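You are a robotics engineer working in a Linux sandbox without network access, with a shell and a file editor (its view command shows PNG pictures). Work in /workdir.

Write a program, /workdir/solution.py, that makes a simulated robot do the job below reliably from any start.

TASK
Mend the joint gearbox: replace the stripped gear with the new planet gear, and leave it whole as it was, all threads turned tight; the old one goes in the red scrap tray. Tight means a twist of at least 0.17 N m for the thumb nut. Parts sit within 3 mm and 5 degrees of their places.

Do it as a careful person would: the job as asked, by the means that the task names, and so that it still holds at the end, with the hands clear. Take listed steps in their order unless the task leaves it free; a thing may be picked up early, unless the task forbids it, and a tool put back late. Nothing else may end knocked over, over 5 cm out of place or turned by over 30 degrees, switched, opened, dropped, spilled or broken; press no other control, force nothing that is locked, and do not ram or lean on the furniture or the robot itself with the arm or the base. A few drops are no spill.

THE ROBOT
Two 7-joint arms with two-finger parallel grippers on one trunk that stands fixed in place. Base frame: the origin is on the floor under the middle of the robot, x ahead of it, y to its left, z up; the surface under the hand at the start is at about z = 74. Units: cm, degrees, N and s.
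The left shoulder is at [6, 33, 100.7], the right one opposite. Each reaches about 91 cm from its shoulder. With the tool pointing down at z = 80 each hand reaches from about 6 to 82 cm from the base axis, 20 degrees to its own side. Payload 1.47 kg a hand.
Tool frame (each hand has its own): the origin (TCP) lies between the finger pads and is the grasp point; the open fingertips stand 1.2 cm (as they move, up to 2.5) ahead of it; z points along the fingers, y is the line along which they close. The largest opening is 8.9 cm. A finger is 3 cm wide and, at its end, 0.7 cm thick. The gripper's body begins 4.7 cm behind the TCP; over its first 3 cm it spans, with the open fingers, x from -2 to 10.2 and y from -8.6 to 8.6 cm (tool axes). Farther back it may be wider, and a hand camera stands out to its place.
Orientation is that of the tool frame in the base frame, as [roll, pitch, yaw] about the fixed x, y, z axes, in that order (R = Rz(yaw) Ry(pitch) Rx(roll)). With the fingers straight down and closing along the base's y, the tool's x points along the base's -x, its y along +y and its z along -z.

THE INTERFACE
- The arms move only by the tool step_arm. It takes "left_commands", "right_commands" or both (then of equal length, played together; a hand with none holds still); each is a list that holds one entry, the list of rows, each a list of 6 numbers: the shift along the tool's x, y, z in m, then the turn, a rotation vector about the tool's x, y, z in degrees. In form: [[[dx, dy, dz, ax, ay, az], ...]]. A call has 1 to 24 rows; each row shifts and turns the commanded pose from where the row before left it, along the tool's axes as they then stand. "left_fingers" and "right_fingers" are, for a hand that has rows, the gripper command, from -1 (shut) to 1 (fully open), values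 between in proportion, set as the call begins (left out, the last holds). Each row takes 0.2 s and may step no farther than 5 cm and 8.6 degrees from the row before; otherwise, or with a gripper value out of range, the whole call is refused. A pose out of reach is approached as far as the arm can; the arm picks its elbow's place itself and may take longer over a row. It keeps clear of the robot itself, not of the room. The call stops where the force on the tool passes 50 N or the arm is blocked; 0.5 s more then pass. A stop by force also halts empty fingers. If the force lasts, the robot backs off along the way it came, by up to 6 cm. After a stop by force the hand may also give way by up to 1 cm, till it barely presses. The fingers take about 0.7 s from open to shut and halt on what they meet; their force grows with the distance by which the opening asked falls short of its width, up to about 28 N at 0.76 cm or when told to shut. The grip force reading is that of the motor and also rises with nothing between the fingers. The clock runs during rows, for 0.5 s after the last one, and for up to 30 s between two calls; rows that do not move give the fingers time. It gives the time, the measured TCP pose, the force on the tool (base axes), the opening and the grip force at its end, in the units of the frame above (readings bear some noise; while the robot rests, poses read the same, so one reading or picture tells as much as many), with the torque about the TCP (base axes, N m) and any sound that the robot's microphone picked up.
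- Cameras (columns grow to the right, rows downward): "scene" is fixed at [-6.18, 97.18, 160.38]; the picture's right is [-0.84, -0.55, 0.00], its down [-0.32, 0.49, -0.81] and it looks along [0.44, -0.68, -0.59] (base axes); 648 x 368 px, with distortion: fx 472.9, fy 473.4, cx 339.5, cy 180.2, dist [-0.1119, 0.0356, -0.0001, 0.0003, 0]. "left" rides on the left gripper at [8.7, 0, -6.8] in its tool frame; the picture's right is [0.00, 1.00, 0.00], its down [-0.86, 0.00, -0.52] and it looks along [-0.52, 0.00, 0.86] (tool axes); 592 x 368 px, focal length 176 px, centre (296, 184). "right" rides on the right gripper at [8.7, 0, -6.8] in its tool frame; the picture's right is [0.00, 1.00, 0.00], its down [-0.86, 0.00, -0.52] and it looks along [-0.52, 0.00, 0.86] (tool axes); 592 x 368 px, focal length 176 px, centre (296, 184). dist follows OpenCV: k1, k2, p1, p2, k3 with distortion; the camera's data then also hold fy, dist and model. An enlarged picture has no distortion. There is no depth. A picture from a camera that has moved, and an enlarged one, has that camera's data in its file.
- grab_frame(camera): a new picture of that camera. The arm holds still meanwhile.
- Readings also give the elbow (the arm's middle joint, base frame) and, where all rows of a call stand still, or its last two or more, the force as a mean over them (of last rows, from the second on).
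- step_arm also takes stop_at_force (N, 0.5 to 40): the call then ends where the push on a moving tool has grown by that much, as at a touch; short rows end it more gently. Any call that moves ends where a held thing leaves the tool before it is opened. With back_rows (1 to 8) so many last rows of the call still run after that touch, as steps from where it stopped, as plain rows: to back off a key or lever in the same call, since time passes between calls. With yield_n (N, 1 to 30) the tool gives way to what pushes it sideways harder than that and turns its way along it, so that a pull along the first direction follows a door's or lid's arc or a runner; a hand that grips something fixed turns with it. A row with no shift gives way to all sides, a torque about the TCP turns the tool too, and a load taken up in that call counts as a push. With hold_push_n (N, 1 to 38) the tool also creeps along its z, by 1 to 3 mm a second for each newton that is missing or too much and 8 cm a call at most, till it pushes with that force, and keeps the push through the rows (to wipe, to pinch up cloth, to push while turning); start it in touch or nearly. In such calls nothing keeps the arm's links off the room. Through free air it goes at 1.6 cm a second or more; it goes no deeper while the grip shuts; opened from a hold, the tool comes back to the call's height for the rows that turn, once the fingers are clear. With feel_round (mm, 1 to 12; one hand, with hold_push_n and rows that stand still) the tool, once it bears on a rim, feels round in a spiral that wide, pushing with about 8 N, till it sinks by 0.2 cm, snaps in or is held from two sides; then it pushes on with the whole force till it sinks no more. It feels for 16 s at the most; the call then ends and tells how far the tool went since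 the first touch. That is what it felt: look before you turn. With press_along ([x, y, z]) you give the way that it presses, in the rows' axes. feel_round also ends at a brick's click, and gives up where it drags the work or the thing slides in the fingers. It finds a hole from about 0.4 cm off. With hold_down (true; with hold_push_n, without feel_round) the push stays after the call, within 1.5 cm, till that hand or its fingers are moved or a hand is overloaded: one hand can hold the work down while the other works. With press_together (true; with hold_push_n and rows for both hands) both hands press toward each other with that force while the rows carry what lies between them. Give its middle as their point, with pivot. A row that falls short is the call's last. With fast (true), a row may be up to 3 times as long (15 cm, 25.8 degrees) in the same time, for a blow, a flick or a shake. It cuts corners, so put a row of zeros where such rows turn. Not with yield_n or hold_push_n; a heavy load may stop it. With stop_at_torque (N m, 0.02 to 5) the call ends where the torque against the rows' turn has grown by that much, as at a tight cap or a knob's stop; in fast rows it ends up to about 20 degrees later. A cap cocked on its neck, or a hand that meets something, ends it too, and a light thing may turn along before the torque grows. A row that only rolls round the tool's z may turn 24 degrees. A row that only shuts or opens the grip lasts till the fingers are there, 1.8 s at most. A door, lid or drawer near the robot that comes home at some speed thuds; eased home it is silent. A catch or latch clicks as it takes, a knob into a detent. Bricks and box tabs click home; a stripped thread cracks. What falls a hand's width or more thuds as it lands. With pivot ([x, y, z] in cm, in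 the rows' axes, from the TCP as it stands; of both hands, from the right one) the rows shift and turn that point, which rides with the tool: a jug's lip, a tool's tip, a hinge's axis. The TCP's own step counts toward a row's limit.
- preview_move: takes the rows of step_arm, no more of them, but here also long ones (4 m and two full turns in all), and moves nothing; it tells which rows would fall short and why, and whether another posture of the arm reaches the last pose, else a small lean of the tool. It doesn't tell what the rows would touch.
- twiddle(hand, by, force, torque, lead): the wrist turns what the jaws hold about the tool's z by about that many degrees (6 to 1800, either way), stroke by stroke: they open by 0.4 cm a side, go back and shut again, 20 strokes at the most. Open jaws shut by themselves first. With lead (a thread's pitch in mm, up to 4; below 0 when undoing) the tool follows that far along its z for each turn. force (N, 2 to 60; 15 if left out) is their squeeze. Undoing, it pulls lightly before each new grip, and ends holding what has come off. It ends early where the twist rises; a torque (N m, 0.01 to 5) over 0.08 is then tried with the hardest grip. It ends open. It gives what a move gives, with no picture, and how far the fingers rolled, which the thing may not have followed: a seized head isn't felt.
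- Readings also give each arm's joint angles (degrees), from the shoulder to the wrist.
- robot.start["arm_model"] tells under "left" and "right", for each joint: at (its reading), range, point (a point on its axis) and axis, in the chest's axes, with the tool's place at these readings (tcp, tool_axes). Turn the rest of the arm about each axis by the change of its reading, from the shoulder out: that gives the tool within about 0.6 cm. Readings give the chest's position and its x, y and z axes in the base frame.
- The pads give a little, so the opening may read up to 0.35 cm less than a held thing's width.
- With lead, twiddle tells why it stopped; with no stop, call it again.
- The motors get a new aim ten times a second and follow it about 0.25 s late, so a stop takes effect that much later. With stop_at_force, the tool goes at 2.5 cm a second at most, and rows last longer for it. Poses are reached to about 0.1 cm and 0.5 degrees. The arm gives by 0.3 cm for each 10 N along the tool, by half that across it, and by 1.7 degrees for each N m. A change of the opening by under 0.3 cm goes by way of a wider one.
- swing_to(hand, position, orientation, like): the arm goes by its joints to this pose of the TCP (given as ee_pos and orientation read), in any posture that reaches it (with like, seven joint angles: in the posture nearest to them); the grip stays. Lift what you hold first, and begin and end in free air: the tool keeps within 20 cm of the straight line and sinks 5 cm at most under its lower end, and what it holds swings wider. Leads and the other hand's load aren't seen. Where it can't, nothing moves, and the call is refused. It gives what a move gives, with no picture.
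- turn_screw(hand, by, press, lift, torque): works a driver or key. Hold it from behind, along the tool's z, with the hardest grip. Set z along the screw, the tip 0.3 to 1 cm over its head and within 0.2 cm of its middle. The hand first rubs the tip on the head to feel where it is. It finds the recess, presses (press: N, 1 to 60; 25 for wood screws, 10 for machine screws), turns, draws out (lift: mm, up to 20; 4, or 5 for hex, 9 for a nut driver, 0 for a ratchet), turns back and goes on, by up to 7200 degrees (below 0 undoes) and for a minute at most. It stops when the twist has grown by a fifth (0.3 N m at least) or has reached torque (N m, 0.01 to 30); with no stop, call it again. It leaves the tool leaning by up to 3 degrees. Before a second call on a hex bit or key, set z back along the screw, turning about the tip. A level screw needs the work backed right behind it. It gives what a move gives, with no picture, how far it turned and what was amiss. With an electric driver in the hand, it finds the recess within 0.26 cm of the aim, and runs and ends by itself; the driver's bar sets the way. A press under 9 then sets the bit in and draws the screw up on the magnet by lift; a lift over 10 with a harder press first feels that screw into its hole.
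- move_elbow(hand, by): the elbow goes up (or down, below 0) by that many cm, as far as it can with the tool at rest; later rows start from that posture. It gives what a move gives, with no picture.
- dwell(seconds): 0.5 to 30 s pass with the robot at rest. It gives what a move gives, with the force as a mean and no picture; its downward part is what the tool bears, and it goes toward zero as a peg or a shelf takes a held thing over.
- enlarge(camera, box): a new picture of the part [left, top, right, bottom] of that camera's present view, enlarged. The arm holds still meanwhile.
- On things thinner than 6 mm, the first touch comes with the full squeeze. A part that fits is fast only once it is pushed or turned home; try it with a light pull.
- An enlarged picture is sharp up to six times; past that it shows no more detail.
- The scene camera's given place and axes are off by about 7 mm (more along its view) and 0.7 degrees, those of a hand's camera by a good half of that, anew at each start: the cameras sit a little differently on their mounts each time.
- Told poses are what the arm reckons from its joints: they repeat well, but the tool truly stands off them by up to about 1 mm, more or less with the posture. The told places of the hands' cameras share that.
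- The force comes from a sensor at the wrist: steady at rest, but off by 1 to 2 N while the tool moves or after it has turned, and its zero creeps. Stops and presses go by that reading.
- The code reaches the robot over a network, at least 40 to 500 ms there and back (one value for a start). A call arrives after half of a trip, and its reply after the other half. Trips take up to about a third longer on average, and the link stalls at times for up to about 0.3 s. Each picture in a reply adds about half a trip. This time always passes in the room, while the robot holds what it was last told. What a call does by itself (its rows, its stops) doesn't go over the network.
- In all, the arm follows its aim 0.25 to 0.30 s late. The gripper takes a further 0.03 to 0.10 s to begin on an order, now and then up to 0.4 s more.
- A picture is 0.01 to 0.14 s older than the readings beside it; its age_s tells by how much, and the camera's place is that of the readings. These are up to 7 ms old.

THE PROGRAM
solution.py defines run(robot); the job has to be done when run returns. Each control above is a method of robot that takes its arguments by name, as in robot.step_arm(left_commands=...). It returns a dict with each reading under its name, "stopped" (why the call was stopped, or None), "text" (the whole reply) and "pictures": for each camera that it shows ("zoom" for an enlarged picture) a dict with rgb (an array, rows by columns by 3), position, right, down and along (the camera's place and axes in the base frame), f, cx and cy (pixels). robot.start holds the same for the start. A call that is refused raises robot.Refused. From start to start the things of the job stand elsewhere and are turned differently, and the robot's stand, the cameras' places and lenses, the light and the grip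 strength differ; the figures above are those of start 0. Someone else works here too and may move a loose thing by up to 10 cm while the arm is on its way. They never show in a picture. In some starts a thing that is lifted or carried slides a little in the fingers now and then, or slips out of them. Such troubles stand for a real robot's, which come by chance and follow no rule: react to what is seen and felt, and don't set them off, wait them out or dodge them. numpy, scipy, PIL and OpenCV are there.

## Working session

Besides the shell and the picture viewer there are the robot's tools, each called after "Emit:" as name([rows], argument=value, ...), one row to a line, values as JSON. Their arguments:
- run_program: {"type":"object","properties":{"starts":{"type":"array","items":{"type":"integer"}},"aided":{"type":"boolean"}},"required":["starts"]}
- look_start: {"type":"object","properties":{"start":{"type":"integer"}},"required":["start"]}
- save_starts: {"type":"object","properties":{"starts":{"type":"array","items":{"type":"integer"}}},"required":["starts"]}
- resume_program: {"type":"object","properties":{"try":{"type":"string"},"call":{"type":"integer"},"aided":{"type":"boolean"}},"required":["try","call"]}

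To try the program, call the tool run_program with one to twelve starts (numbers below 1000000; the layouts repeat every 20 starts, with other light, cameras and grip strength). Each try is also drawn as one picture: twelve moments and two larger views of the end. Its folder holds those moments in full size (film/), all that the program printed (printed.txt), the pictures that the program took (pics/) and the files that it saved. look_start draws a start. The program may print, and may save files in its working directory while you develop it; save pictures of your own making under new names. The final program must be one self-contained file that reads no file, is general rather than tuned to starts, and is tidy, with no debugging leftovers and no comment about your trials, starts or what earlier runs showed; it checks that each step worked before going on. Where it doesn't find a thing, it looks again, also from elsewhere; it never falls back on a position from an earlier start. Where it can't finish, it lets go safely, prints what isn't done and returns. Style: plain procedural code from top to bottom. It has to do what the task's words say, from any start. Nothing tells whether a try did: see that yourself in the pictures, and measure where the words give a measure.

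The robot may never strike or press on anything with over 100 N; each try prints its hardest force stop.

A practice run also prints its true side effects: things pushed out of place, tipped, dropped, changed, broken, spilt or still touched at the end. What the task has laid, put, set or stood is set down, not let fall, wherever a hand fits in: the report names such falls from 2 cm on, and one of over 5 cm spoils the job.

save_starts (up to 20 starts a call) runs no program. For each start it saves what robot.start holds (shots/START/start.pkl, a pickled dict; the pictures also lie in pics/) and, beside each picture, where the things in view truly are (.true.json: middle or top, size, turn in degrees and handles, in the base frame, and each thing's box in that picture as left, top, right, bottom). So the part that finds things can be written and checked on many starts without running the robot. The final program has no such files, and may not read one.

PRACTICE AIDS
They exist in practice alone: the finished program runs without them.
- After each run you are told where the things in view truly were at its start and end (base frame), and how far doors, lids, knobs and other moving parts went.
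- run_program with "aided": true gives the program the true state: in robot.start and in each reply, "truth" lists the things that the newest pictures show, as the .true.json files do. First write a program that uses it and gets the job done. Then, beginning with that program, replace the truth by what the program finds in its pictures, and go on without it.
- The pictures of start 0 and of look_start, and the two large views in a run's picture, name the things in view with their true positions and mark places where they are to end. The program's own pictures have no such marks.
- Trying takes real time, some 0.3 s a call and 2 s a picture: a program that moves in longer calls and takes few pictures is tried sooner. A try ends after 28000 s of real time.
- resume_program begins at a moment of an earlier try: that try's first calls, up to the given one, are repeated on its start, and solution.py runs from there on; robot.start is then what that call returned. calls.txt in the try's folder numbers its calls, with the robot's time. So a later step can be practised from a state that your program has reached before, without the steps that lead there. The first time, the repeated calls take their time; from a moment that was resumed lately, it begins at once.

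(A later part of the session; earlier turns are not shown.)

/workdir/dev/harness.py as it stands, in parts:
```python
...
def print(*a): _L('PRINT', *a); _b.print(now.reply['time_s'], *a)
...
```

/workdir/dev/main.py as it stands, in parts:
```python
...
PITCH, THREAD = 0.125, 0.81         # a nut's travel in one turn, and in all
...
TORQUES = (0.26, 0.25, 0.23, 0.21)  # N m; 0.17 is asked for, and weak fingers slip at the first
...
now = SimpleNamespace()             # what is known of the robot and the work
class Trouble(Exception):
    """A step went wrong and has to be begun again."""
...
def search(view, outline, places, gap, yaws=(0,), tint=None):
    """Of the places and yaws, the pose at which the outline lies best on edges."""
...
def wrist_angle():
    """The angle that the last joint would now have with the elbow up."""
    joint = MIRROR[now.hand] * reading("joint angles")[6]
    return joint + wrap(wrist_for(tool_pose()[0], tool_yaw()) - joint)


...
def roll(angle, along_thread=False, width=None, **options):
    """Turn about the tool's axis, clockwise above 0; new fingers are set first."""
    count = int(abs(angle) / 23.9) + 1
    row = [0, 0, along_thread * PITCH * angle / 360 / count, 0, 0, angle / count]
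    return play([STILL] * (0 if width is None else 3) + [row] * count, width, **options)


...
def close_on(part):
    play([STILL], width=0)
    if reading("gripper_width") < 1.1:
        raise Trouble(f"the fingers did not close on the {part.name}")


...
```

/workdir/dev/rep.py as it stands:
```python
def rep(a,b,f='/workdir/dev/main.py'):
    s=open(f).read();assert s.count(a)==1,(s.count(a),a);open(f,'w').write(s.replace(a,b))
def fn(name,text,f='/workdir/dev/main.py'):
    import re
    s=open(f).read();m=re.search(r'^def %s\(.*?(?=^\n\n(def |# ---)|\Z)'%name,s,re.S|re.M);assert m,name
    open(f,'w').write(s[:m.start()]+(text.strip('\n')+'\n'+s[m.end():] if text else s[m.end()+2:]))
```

Emit:
run_program(starts=[61,62,63,41,43,48], aided=true)

```text
start 61: the program ran to its end; ended at 437 s after 234 calls; force stops 0; side effects: none; picture: runs/014_start61/film.png
truly, at the start (base frame, cm): joint motor middle [36.5, -3.5, 78.2], turned -81.0 degrees; ring gear middle [36.5, -3.5, 78.9], turned 9.0 degrees; sun gear middle [36.5, -3.5, 79.6], turned -81.0 degrees; planet gear middle [40.5, -2.9, 79.6], turned 9.0 degrees; planet gear middle [50.7, -22.7, 75.3], turned -2.0 degrees; planet gear middle [35.0, -7.3, 79.6], turned -111.0 degrees; keeper plate middle [37.5, -3.3, 81.9], turned -81.0 degrees; thumb nut middle [40.5, -2.9, 82.4], turned -81.0 degrees; thumb nut middle [34.0, -0.3, 82.4], turned -81.0 degrees; thumb nut middle [35.0, -7.2, 82.4], turned -81.0 degrees; stripped gear middle [34.0, -0.4, 79.6], turned 129.0 degrees; red scrap tray top [46.5, 15.5, 74.4], turned -90.0 degrees; scrap tray middle [46.5, 15.5, 75.5], turned -90.0 degrees; orange plug middle [39.4, -36.9, 74.7], turned 0.0 degrees; red plug middle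 [33.2, -36.9, 74.7], turned 0.0 degrees; black plug middle [27.0, -36.9, 74.6], turned 0.0 degrees
truly, at the end (base frame, cm): joint motor middle [36.5, -3.5, 78.2], turned -81.0 degrees; ring gear middle [36.5, -3.5, 78.9], turned 9.0 degrees; sun gear middle [36.5, -3.5, 79.6], turned -81.0 degrees; planet gear middle [40.5, -2.9, 79.6], turned 9.0 degrees; planet gear middle [50.7, -22.7, 75.3], turned -2.0 degrees; planet gear middle [35.0, -7.3, 79.6], turned -111.0 degrees; keeper plate middle [37.5, -3.3, 81.9], turned -81.0 degrees; thumb nut middle [40.5, -2.9, 82.4], turned -170.0 degrees; thumb nut middle [34.0, -0.3, 82.4], turned -113.0 degrees; thumb nut middle [35.0, -7.2, 82.4], turned -81.0 degrees; stripped gear middle [34.0, -0.4, 79.6], turned 129.0 degrees; red scrap tray top [46.5, 15.5, 74.4], turned -90.0 degrees; red plug middle [33.2, -36.9, 74.7], turned 0.0 degrees; black plug middle [27.0, -36.9, 74.6], turned 0.0 degrees; orange plug middle [39.4, -36.9, 74.7], turned 0.0 degrees
436.8 The gearbox is mended.

start 62: the program ran to its end; ended at 389 s after 234 calls; force stops 0; side effects: none; picture: runs/014_start62/film.png
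truly, at the start (base frame, cm): joint motor middle [44.7, 2.2, 78.2], turned -107.0 degrees; ring gear middle [44.7, 2.2, 78.9], turned -17.0 degrees; sun gear middle [44.7, 2.2, 79.6], turned -107.0 degrees; planet gear middle [48.6, 1.0, 79.6], turned -17.0 degrees; planet gear middle [27.3, -10.0, 75.3], turned -16.0 degrees; planet gear middle [41.7, -0.5, 79.6], turned -137.0 degrees; keeper plate middle [45.7, 1.9, 81.9], turned -107.0 degrees; thumb nut middle [48.5, 1.0, 82.4], turned -107.0 degrees; thumb nut middle [43.8, 6.2, 82.4], turned -107.0 degrees; thumb nut middle [41.7, -0.5, 82.4], turned -107.0 degrees; stripped gear middle [43.8, 6.1, 79.6], turned 103.0 degrees; red scrap tray top [46.5, 20.5, 74.4], turned -90.0 degrees; scrap tray middle [46.5, 20.5, 75.5], turned -90.0 degrees; orange plug middle [39.4, -31.9, 74.7], turned 0.0 degrees; red plug middle [33.2, -31.9, 74.7], turned 0.0 degrees; black plug middle [27.0, -31.9, 74.6], turned 0.0 degrees
truly, at the end (base frame, cm): joint motor middle [44.7, 2.2, 78.2], turned -107.0 degrees; ring gear middle [44.7, 2.2, 78.9], turned -17.0 degrees; sun gear middle [44.7, 2.2, 79.6], turned -107.0 degrees; planet gear middle [48.6, 1.0, 79.6], turned -17.0 degrees; planet gear middle [27.3, -10.0, 75.3], turned -16.0 degrees; planet gear middle [41.7, -0.6, 79.6], turned -137.0 degrees; keeper plate middle [45.7, 1.9, 81.9], turned -107.0 degrees; thumb nut middle [48.5, 1.0, 82.4], turned 86.0 degrees; thumb nut middle [43.8, 6.2, 82.4], turned -141.0 degrees; thumb nut middle [41.7, -0.5, 82.4], turned -107.0 degrees; stripped gear middle [43.8, 6.1, 79.6], turned 103.0 degrees; red scrap tray top [46.5, 20.5, 74.4], turned -90.0 degrees; red plug middle [33.2, -31.9, 74.7], turned 0.0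 degrees; black plug middle [27.0, -31.9, 74.6], turned 0.0 degrees; orange plug middle [39.4, -31.9, 74.7], turned 0.0 degrees
388.5 The gearbox is mended.

start 63: the program ran to its end; ended at 402 s after 234 calls; force stops 0; side effects: none; picture: runs/014_start63/film.png
truly, at the start (base frame, cm): joint motor middle [50.2, -4.7, 78.2], turned -62.0 degrees; ring gear middle [50.2, -4.7, 78.9], turned 28.0 degrees; sun gear middle [50.2, -4.7, 79.6], turned -62.0 degrees; planet gear middle [53.8, -2.7, 79.6], turned 28.0 degrees; planet gear middle [48.7, -26.8, 75.3], turned 119.0 degrees; planet gear middle [50.1, -8.7, 79.6], turned -92.0 degrees; keeper plate middle [51.1, -4.2, 81.9], turned -62.0 degrees; thumb nut middle [53.8, -2.7, 82.4], turned -62.0 degrees; thumb nut middle [46.8, -2.5, 82.4], turned -62.0 degrees; thumb nut middle [50.1, -8.7, 82.4], turned -62.0 degrees; stripped gear middle [46.8, -2.6, 79.6], turned 148.0 degrees; red scrap tray top [51.5, 15.5, 74.4], turned -90.0 degrees; scrap tray middle [51.5, 15.5, 75.5], turned -90.0 degrees; orange plug middle [44.4, -36.9, 74.7], turned 0.0 degrees; red plug middle [38.2, -36.9, 74.7], turned 0.0 degrees; black plug middle [32.0, -36.9, 74.6], turned 0.0 degrees
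truly, at the end (base frame, cm): joint motor middle [50.2, -4.6, 78.2], turned -62.0 degrees; ring gear middle [50.2, -4.6, 78.9], turned 28.0 degrees; sun gear middle [50.2, -4.6, 79.6], turned -62.0 degrees; planet gear middle [53.8, -2.7, 79.6], turned 28.0 degrees; planet gear middle [48.7, -26.8, 75.3], turned 119.0 degrees; planet gear middle [50.1, -8.7, 79.6], turned -92.0 degrees; keeper plate middle [51.1, -4.1, 81.9], turned -62.0 degrees; thumb nut middle [53.8, -2.7, 82.4], turned -129.0 degrees; thumb nut middle [46.7, -2.5, 82.4], turned -93.0 degrees; thumb nut middle [50.1, -8.7, 82.4], turned -62.0 degrees; stripped gear middle [46.8, -2.6, 79.6], turned 148.0 degrees; red scrap tray top [51.5, 15.5, 74.4], turned -90.0 degrees; black plug middle [32.0, -36.9, 74.6], turned 0.0 degrees; red plug middle [38.2, -36.9, 74.7], turned 0.0 degrees; orange plug middle [44.4, -36.9, 74.7], turned 0.0 degrees
402.4 The gearbox is mended.

start 41: the program ran to its end; ended at 1738 s after 676 calls; force stops 0; side effects: none; picture: runs/014_start41/film.png
truly, at the start (base frame, cm): joint motor middle [36.5, -3.5, 78.2], turned -81.0 degrees; ring gear middle [36.5, -3.5, 78.9], turned 9.0 degrees; sun gear middle [36.5, -3.5, 79.6], turned -81.0 degrees; planet gear middle [40.5, -2.9, 79.6], turned 9.0 degrees; planet gear middle [50.7, -22.7, 75.3], turned -2.0 degrees; planet gear middle [35.0, -7.3, 79.6], turned -111.0 degrees; keeper plate middle [37.5, -3.3, 81.9], turned -81.0 degrees; thumb nut middle [40.5, -2.9, 82.4], turned -81.0 degrees; thumb nut middle [34.0, -0.3, 82.4], turned -81.0 degrees; thumb nut middle [35.0, -7.2, 82.4], turned -81.0 degrees; stripped gear middle [34.0, -0.4, 79.6], turned 129.0 degrees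; red scrap tray top [46.5, 15.5, 74.4], turned -90.0 degrees; scrap tray middle [46.5, 15.5, 75.5], turned -90.0 degrees; red plug middle [33.2, -36.9, 74.7], turned 0.0 degrees; orange plug middle [39.4, -36.9, 74.7], turned 0.0 degrees; black plug middle [27.0, -36.9, 74.6], turned 0.0 degrees
truly, at the end (base frame, cm): joint motor middle [36.5, -3.5, 78.2], turned -81.0 degrees; ring gear middle [36.5, -3.5, 78.9], turned 9.0 degrees; sun gear middle [36.5, -3.5, 79.6], turned -81.0 degrees; planet gear middle [40.5, -2.9, 79.6], turned 8.0 degrees; planet gear middle [47.8, -17.8, 75.3], turned 12.0 degrees; planet gear middle [35.0, -7.3, 79.6], turned -111.0 degrees; keeper plate middle [37.5, -3.3, 81.9], turned -81.0 degrees; thumb nut middle [33.3, 14.4, 74.9], turned 91.0 degrees; thumb nut middle [34.0, -0.3, 82.4], turned -81.0 degrees; thumb nut middle [35.0, -7.3, 82.4], turned -81.0 degrees; stripped gear middle [34.0, -0.4, 79.6], turned 129.0 degrees; red scrap tray top [46.5, 15.5, 74.4], turned -90.0 degrees; red plug middle [33.2, -36.9, 74.7], turned 0.0 degrees; black plug middle [27.0, -36.9, 74.6], turned 0.0 degrees; orange plug middle [39.4, -36.9, 74.7], turned 0.0 degrees
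297.2 Trying to recover: the first thumb nut slipped out of the fingers.
368.2 Trying to recover: the fingers met something on their way to the first thumb nut.
673.8 Trying to recover: the fingers met something on their way to the first thumb nut.
877.3 recovered first thumb nut
904.3 Trying to drop: the first thumb nut slipped out of the fingers.
942.7 Trying to drop: the fingers did not close on the first thumb nut.
985.5 Trying to drop: the fingers did not close on the first thumb nut.
1030.3 Trying to drop: the fingers did not close on the first thumb nut.
1074.5 Trying to drop: the fingers did not close on the first thumb nut.
1117.3 Trying to drop: the fingers did not close on the first thumb nut.
1160.4 Trying to drop: the fingers did not close on the first thumb nut.
1429.5 recovered first thumb nut
1583.4 recovered first thumb nut
1723.0 recovered first thumb nut
1738.2 The gearbox is mended.

start 43: the program ran to its end; ended at 1129 s after 490 calls; force stops 0; side effects: none; picture: runs/014_start43/film.png
truly, at the start (base frame, cm): joint motor middle [50.2, -4.7, 78.2], turned -62.0 degrees; ring gear middle [50.2, -4.7, 78.9], turned 28.0 degrees; sun gear middle [50.2, -4.7, 79.6], turned -62.0 degrees; planet gear middle [53.8, -2.7, 79.6], turned 28.0 degrees; planet gear middle [48.7, -26.8, 75.3], turned 119.0 degrees; planet gear middle [50.1, -8.7, 79.6], turned -92.0 degrees; keeper plate middle [51.1, -4.2, 81.9], turned -62.0 degrees; thumb nut middle [53.8, -2.7, 82.4], turned -62.0 degrees; thumb nut middle [46.8, -2.5, 82.4], turned -62.0 degrees; thumb nut middle [50.1, -8.7, 82.4], turned -62.0 degrees; stripped gear middle [46.8, -2.6, 79.6], turned 148.0 degrees; red scrap tray top [51.5, 15.5, 74.4], turned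 -90.0 degrees; scrap tray middle [51.5, 15.5, 75.5], turned -90.0 degrees; orange plug middle [44.4, -36.9, 74.7], turned 0.0 degrees; red plug middle [38.2, -36.9, 74.7], turned 0.0 degrees; black plug middle [32.0, -36.9, 74.6], turned 0.0 degrees
truly, at the end (base frame, cm): joint motor middle [50.2, -4.6, 78.2], turned -62.0 degrees; ring gear middle [50.3, -4.7, 78.9], turned 28.0 degrees; sun gear middle [50.2, -4.6, 79.6], turned -62.0 degrees; planet gear middle [53.8, -2.7, 79.6], turned 27.0 degrees; planet gear middle [48.7, -26.8, 75.3], turned 119.0 degrees; planet gear middle [50.0, -8.7, 79.6], turned -91.0 degrees; keeper plate middle [51.1, -4.2, 81.9], turned -62.0 degrees; thumb nut middle [32.4, 11.3, 74.9], turned -77.0 degrees; thumb nut middle [46.8, -2.5, 82.4], turned -62.0 degrees; thumb nut middle [50.1, -8.7, 82.4], turned -62.0 degrees; stripped gear middle [46.8, -2.6, 79.6], turned 148.0 degrees; red scrap tray top [51.5, 15.5, 74.4], turned -90.0 degrees; black plug middle [32.0, -36.9, 74.6], turned 0.0 degrees; red plug middle [38.2, -36.9, 74.7], turned 0.0 degrees; orange plug middle [44.4, -36.9, 74.7], turned 0.0 degrees
347.8 recovered first thumb nut
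723.0 recovered first thumb nut
895.8 recovered first thumb nut
1113.8 recovered first thumb nut
1128.6 The gearbox is mended.

start 48: the program ran to its end; ended at 425 s after 176 calls; force stops 0; side effects: none; picture: runs/014_start48/film.png
truly, at the start (base frame, cm): joint motor middle [51.6, -14.5, 78.2], turned -98.0 degrees; ring gear middle [51.6, -14.5, 78.9], turned -8.0 degrees; sun gear middle [51.6, -14.5, 79.6], turned -98.0 degrees; planet gear middle [55.6, -15.1, 79.6], turned -8.0 degrees; planet gear middle [32.8, -19.3, 75.3], turned 140.0 degrees; planet gear middle [49.1, -17.8, 79.6], turned -128.0 degrees; keeper plate middle [52.6, -14.7, 81.9], turned -98.0 degrees; thumb nut middle [55.6, -15.1, 82.4], turned -98.0 degrees; thumb nut middle [50.0, -10.8, 82.4], turned -98.0 degrees; thumb nut middle [49.1, -17.7, 82.4], turned -98.0 degrees; stripped gear middle [50.1, -10.9, 79.6], turned 112.0 degrees; red scrap tray top [31.4, -4.9, 74.4], turned -44.0 degrees; scrap tray middle [31.4, -4.9, 75.5], turned -44.0 degrees; red plug middle [33.2, -41.9, 74.7], turned 0.0 degrees; orange plug middle [39.4, -41.9, 74.7], turned 0.0 degrees; black plug middle [27.0, -41.9, 74.6], turned 0.0 degrees
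truly, at the end (base frame, cm): joint motor middle [51.6, -14.5, 78.2], turned -98.0 degrees; ring gear middle [51.6, -14.5, 78.9], turned -8.0 degrees; sun gear middle [51.6, -14.5, 79.6], turned -98.0 degrees; planet gear middle [55.6, -15.1, 79.6], turned -8.0 degrees; planet gear middle [40.8, 11.0, 75.3], turned -81.0 degrees; planet gear middle [49.1, -17.8, 79.6], turned -128.0 degrees; keeper plate middle [52.6, -14.7, 81.9], turned -98.0 degrees; thumb nut middle [55.6, -15.1, 82.4], turned -98.0 degrees; thumb nut middle [50.0, -10.8, 82.4], turned -98.0 degrees; thumb nut middle [49.1, -17.7, 82.4], turned -98.0 degrees; stripped gear middle [50.1, -10.9, 79.6], turned 112.0 degrees; red scrap tray top [31.4, -4.9, 74.4], turned -44.0 degrees; red plug middle [33.2, -41.9, 74.7], turned 0.0 degrees; black plug middle [27.0, -41.9, 74.6], turned 0.0 degrees; orange plug middle [39.4, -41.9, 74.7], turned 0.0 degrees
182.5 Trying to recover: the arm does not get to its pose.
252.9 Trying to recover: the fingers did not close on the new gear.
339.9 recovered new gear
411.9 recovered new gear
424.7 The gearbox is mended.
```

```bash
cd /workdir/dev; cat > tq.py <<'E'
import re,sys
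for s in sys.argv[1:]:
    print('==',s); on=False; out=''
    for l in open('/workdir/runs/%s/log.txt'%s):
        if 'twid' in l: print('twiddle',l[l.index('fingers'):].strip())
        if l.startswith('TIGHTEND'): on=False; print(out); out=''
        elif l.startswith('TIGHT'): on=True;k=9
        elif on:
            if l.startswith('TORQUE'): out+='\n  tq '+l.split()[1]; k=0
            elif l.startswith('  M'):
                k+=1
                if k<=2:
                    o=re.findall(r'\[(.*?)\]',l); out+=' [yaw %s Mz %s %s]'%(o[1].split(',')[2],re.search(r'Mz (\S+)',l)[1],'STOP' if 'torque' in l else '')
            elif 'PIC' in l: out+=' nuts '+' '.join(re.findall(r"'thumb', \[.*?\], (\S+),",l))
E
python3 tq.py 014_start61 014_start62 014_start63
```

```text
== 014_start61
 nuts -81.0 -81.0 -81.0
  tq 0.08 [yaw  148.9 Mz -0.06 STOP] [yaw  149.4 Mz 0.0 ] nuts -81.0 -82.0 -81.0
  tq 0.12 [yaw  147.4 Mz -0.07 STOP] [yaw  147.5 Mz 0.0 ] nuts -81.0 -84.0 -81.0
  tq 0.16 [yaw  137.5 Mz -0.08 STOP] [yaw  137.8 Mz 0.0 ] nuts -81.0 -94.0 -81.0
  tq 0.19 [yaw  124.8 Mz -0.15 STOP] [yaw  124.8 Mz 0.0 ] nuts -81.0 -99.0 -81.0
  tq 0.22 [yaw  120.0 Mz -0.09 STOP] [yaw  120.5 Mz 0.0 ] nuts -81.0 -102.0 -81.0
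  tq 0.25 [yaw  108.5 Mz -0.19 STOP] [yaw  109.2 Mz 0.0 ] nuts -81.0 -109.0 -81.0 nuts -81.0 -113.0 -81.0
twiddle fingers rolled: 87.0 strokes: 3 stopped: the twist at the wrist rose to the torque asked for
 nuts -166.0 -113.0 -81.0
  tq 0.08 [yaw  140.7 Mz -0.12 STOP] [yaw  140.8 Mz 0.0 ] nuts -166.0 -113.0 -81.0
  tq 0.12 [yaw  140.3 Mz -0.09 STOP] [yaw  140.4 Mz 0.0 ] nuts -166.0 -113.0 -81.0
  tq 0.16 [yaw  139.3 Mz -0.16 STOP] [yaw  140.0 Mz 0.0 ] nuts -165.0 -113.0 -81.0
  tq 0.19 [yaw  138.5 Mz -0.14 STOP] [yaw  139.1 Mz 0.0 ] nuts -164.0 -113.0 -81.0
  tq 0.22 [yaw  129.4 Mz -0.07 STOP] [yaw  129.9 Mz 0.0 ] nuts -164.0 -113.0 -81.0
  tq 0.25 [yaw  125.4 Mz -0.09 STOP] [yaw  125.5 Mz 0.0 ] nuts -165.0 -113.0 -81.0 nuts -172.0 -113.0 -81.0
 nuts -172.0 -113.0 -81.0 nuts -129.0 -113.0 -81.0
  tq 0.08 [yaw  -161.7 Mz -0.04 STOP] [yaw  -161.7 Mz 0.0 ] nuts -132.0 -113.0 -81.0
  tq 0.12 [yaw  -169.9 Mz -0.07 STOP] [yaw  -169.8 Mz 0.0 ] nuts -140.0 -113.0 -81.0
  tq 0.16 [yaw  179.1 Mz -0.07 STOP] [yaw  179.2 Mz 0.0 ] nuts -151.0 -113.0 -81.0
  tq 0.19 [yaw  174.6 Mz -0.08 STOP] [yaw  174.7 Mz 0.01 ] nuts -155.0 -113.0 -81.0
  tq 0.22 [yaw  170.5 Mz -0.16 STOP] [yaw  170.6 Mz 0.0 ] nuts -159.0 -113.0 -81.0
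  tq 0.25 [yaw  166.8 Mz -0.18 STOP] [yaw  166.9 Mz 0.0 ] nuts -162.0 -113.0 -81.0 nuts -170.0 -113.0 -81.0
== 014_start62
 nuts -107.0 -107.0 -107.0
  tq 0.08 [yaw  145.8 Mz -0.09 STOP] [yaw  145.8 Mz -0.01 ] nuts -107.0 -107.0 -107.0
  tq 0.12 [yaw  144.0 Mz -0.06 STOP] [yaw  144.0 Mz 0.0 ] nuts -107.0 -109.0 -107.0
  tq 0.16 [yaw  132.8 Mz -0.12 STOP] [yaw  132.9 Mz 0.0 ] nuts -107.0 -120.0 -107.0
  tq 0.19 [yaw  129.8 Mz -0.1 STOP] [yaw  129.8 Mz 0.0 ] nuts -107.0 -123.0 -107.0
  tq 0.22 [yaw  122.8 Mz -0.12 STOP] [yaw  123.0 Mz 0.0 ] nuts -107.0 -130.0 -107.0
  tq 0.25 [yaw  120.1 Mz -0.06 STOP] [yaw  120.7 Mz 0.0 ] nuts -107.0 -133.0 -107.0 nuts -107.0 -141.0 -107.0
twiddle fingers rolled: 96.0 strokes: 4 stopped: the twist at the wrist rose to the torque asked for
 nuts 88.0 -141.0 -107.0
  tq 0.08 [yaw  138.1 Mz -0.16 STOP] [yaw  138.4 Mz 0.0 ] nuts 89.0 -141.0 -107.0
  tq 0.12 [yaw  138.0 Mz -0.15 STOP] [yaw  138.4 Mz 0.0 ] nuts 90.0 -141.0 -107.0
  tq 0.16 [yaw  137.2 Mz -0.2 STOP] [yaw  137.3 Mz 0.0 ] nuts 91.0 -141.0 -107.0
  tq 0.19 [yaw  136.6 Mz -0.2 STOP] [yaw  137.2 Mz 0.0 ] nuts 91.0 -141.0 -107.0
  tq 0.22 [yaw  136.0 Mz -0.16 STOP] [yaw  136.6 Mz -0.01 ] nuts 92.0 -141.0 -107.0
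  tq 0.25 [yaw  131.0 Mz -0.09 STOP] [yaw  131.6 Mz 0.01 ] nuts 90.0 -141.0 -107.0 nuts 85.0 -141.0 -107.0
 nuts 85.0 -141.0 -107.0 nuts 121.0 -141.0 -107.0
  tq 0.08 [yaw  -162.8 Mz -0.06 STOP] [yaw  -162.7 Mz 0.0 ] nuts 120.0 -141.0 -107.0
  tq 0.12 [yaw  -170.2 Mz -0.07 STOP] [yaw  -170.0 Mz 0.0 ] nuts 113.0 -141.0 -107.0
  tq 0.16 [yaw  179.8 Mz -0.09 STOP] [yaw  -180.0 Mz 0.0 ] nuts 103.0 -141.0 -107.0
  tq 0.19 [yaw  176.1 Mz -0.1 STOP] [yaw  176.6 Mz 0.0 ] nuts 99.0 -141.0 -107.0
  tq 0.22 [yaw  171.9 Mz -0.11 STOP] [yaw  172.5 Mz -0.01 ] nuts 95.0 -141.0 -107.0
  tq 0.25 [yaw  168.4 Mz -0.09 STOP] [yaw  168.8 Mz 0.0 ] nuts 92.0 -141.0 -107.0 nuts 86.0 -141.0 -107.0
== 014_start63
 nuts -62.0 -62.0 -62.0
  tq 0.08 [yaw  132.0 Mz -0.07 STOP] [yaw  132.5 Mz -0.01 ] nuts -62.0 -67.0 -62.0
  tq 0.12 [yaw  131.7 Mz -0.06 STOP] [yaw  131.8 Mz 0.01 ] nuts -62.0 -67.0 -62.0
  tq 0.16 [yaw  123.7 Mz -0.09 STOP] [yaw  123.7 Mz 0.01 ] nuts -62.0 -75.0 -62.0
  tq 0.19 [yaw  119.5 Mz -0.09 STOP] [yaw  120.1 Mz -0.01 ] nuts -62.0 -79.0 -62.0
  tq 0.22 [yaw  116.5 Mz -0.07 STOP] [yaw  116.5 Mz 0.01 ] nuts -62.0 -83.0 -62.0
  tq 0.25 [yaw  98.3 Mz -0.03 STOP] [yaw  98.6 Mz 0.01 ] nuts -62.0 -86.0 -62.0 nuts -62.0 -94.0 -62.0
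twiddle fingers rolled: 87.0 strokes: 3 stopped: the twist at the wrist rose to the torque asked for
 nuts -127.0 -93.0 -62.0
  tq 0.08 [yaw  131.9 Mz -0.16 STOP] [yaw  132.1 Mz -0.01 ] nuts -127.0 -93.0 -62.0
  tq 0.12 [yaw  131.4 Mz -0.16 STOP] [yaw  132.0 Mz 0.0 ] nuts -127.0 -93.0 -62.0
  tq 0.16 [yaw  131.2 Mz -0.19 STOP] [yaw  131.4 Mz 0.0 ] nuts -127.0 -93.0 -62.0
  tq 0.19 [yaw  130.7 Mz -0.16 STOP] [yaw  130.9 Mz 0.0 ] nuts -127.0 -93.0 -62.0
  tq 0.22 [yaw  129.9 Mz -0.11 STOP] [yaw  129.9 Mz 0.01 ] nuts -127.0 -93.0 -62.0
  tq 0.25 [yaw  125.2 Mz -0.15 STOP] [yaw  125.2 Mz -0.01 ] nuts -127.0 -93.0 -62.0 nuts -130.0 -93.0 -62.0
 nuts -130.0 -93.0 -62.0 nuts -71.0 -93.0 -62.0
  tq 0.08 [yaw  172.3 Mz -0.04 STOP] [yaw  172.3 Mz 0.01 ] nuts -91.0 -93.0 -62.0
  tq 0.12 [yaw  161.6 Mz 0.08 STOP] [yaw  161.6 Mz 0.01 ] nuts -102.0 -93.0 -62.0
  tq 0.16 [yaw  149.7 Mz -0.08 STOP] [yaw  149.7 Mz 0.01 ] nuts -113.0 -93.0 -62.0
  tq 0.19 [yaw  146.2 Mz -0.07 STOP] [yaw  146.2 Mz 0.0 ] nuts -116.0 -93.0 -62.0
  tq 0.22 [yaw  138.1 Mz -0.08 STOP] [yaw  138.2 Mz 0.01 ] nuts -120.0 -93.0 -62.0
  tq 0.25 [yaw  134.9 Mz -0.11 STOP] [yaw  135.4 Mz 0.01 ] nuts -122.0 -93.0 -62.0 nuts -129.0 -93.0 -62.0
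```

```bash
cd /workdir/dev; python3 - <<'E'
from rep import *
fn('tighten','''
def tighten(nut):
    """Turn the nut till it takes the torque, and then on till the fingers slip."""
    for torque in TORQUES:
        now.reply = now.robot.twiddle(hand=now.hand, by=540, force=15, torque=torque, lead=10 * PITCH)
        if "rose to the torque" in now.reply["text"]:
            break
    else:
        raise Trouble(f"the {nut.name} does not get tight")
    roll(-wrist_angle() - 60)
    close_on(nut)
    roll(120)
''')
E
cat main.py harness.py > ../solution.py; python3 -c "import main"; cd ..; python3 dev/rec.py 014_start48 plane 100 340 | cut -c1-200 | head -70
```

```text
116 p21 lies 39.1 -1.3 75.5 t168 | true 39.3 -1.3 75.3 t180; pick 39.1 -1.6 78.16 lean 55 yaw -117 w 4.96
 182  the arm does not get to its pose.; set(0.16) 44.9 9.3 77.86 lean 0 yaw -112 w 4.96
221 p29 lies 44.1 7.3 75.7 t132 | true 44.1 7.3 75.7 t132
 252  the fingers did not close on the new gear.
285 p37 lies 44.6 8.7 75.7 t133 | true 44.6 8.6 75.7 t132; pick 42.4 6.9 78.36 lean -20 yaw 39 w 3.76; set(0.09) 50.2 1.8 80.12 lean 55 yaw -160 w 3.76
331 p38 stan 51.6 2.3 75.3 t0 | true 51.7 2.3 75.3 t0; pick 51.8 2.3 77.88 lean 0 yaw -160 w 2.2
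 339 PRINT recovered new gear
```

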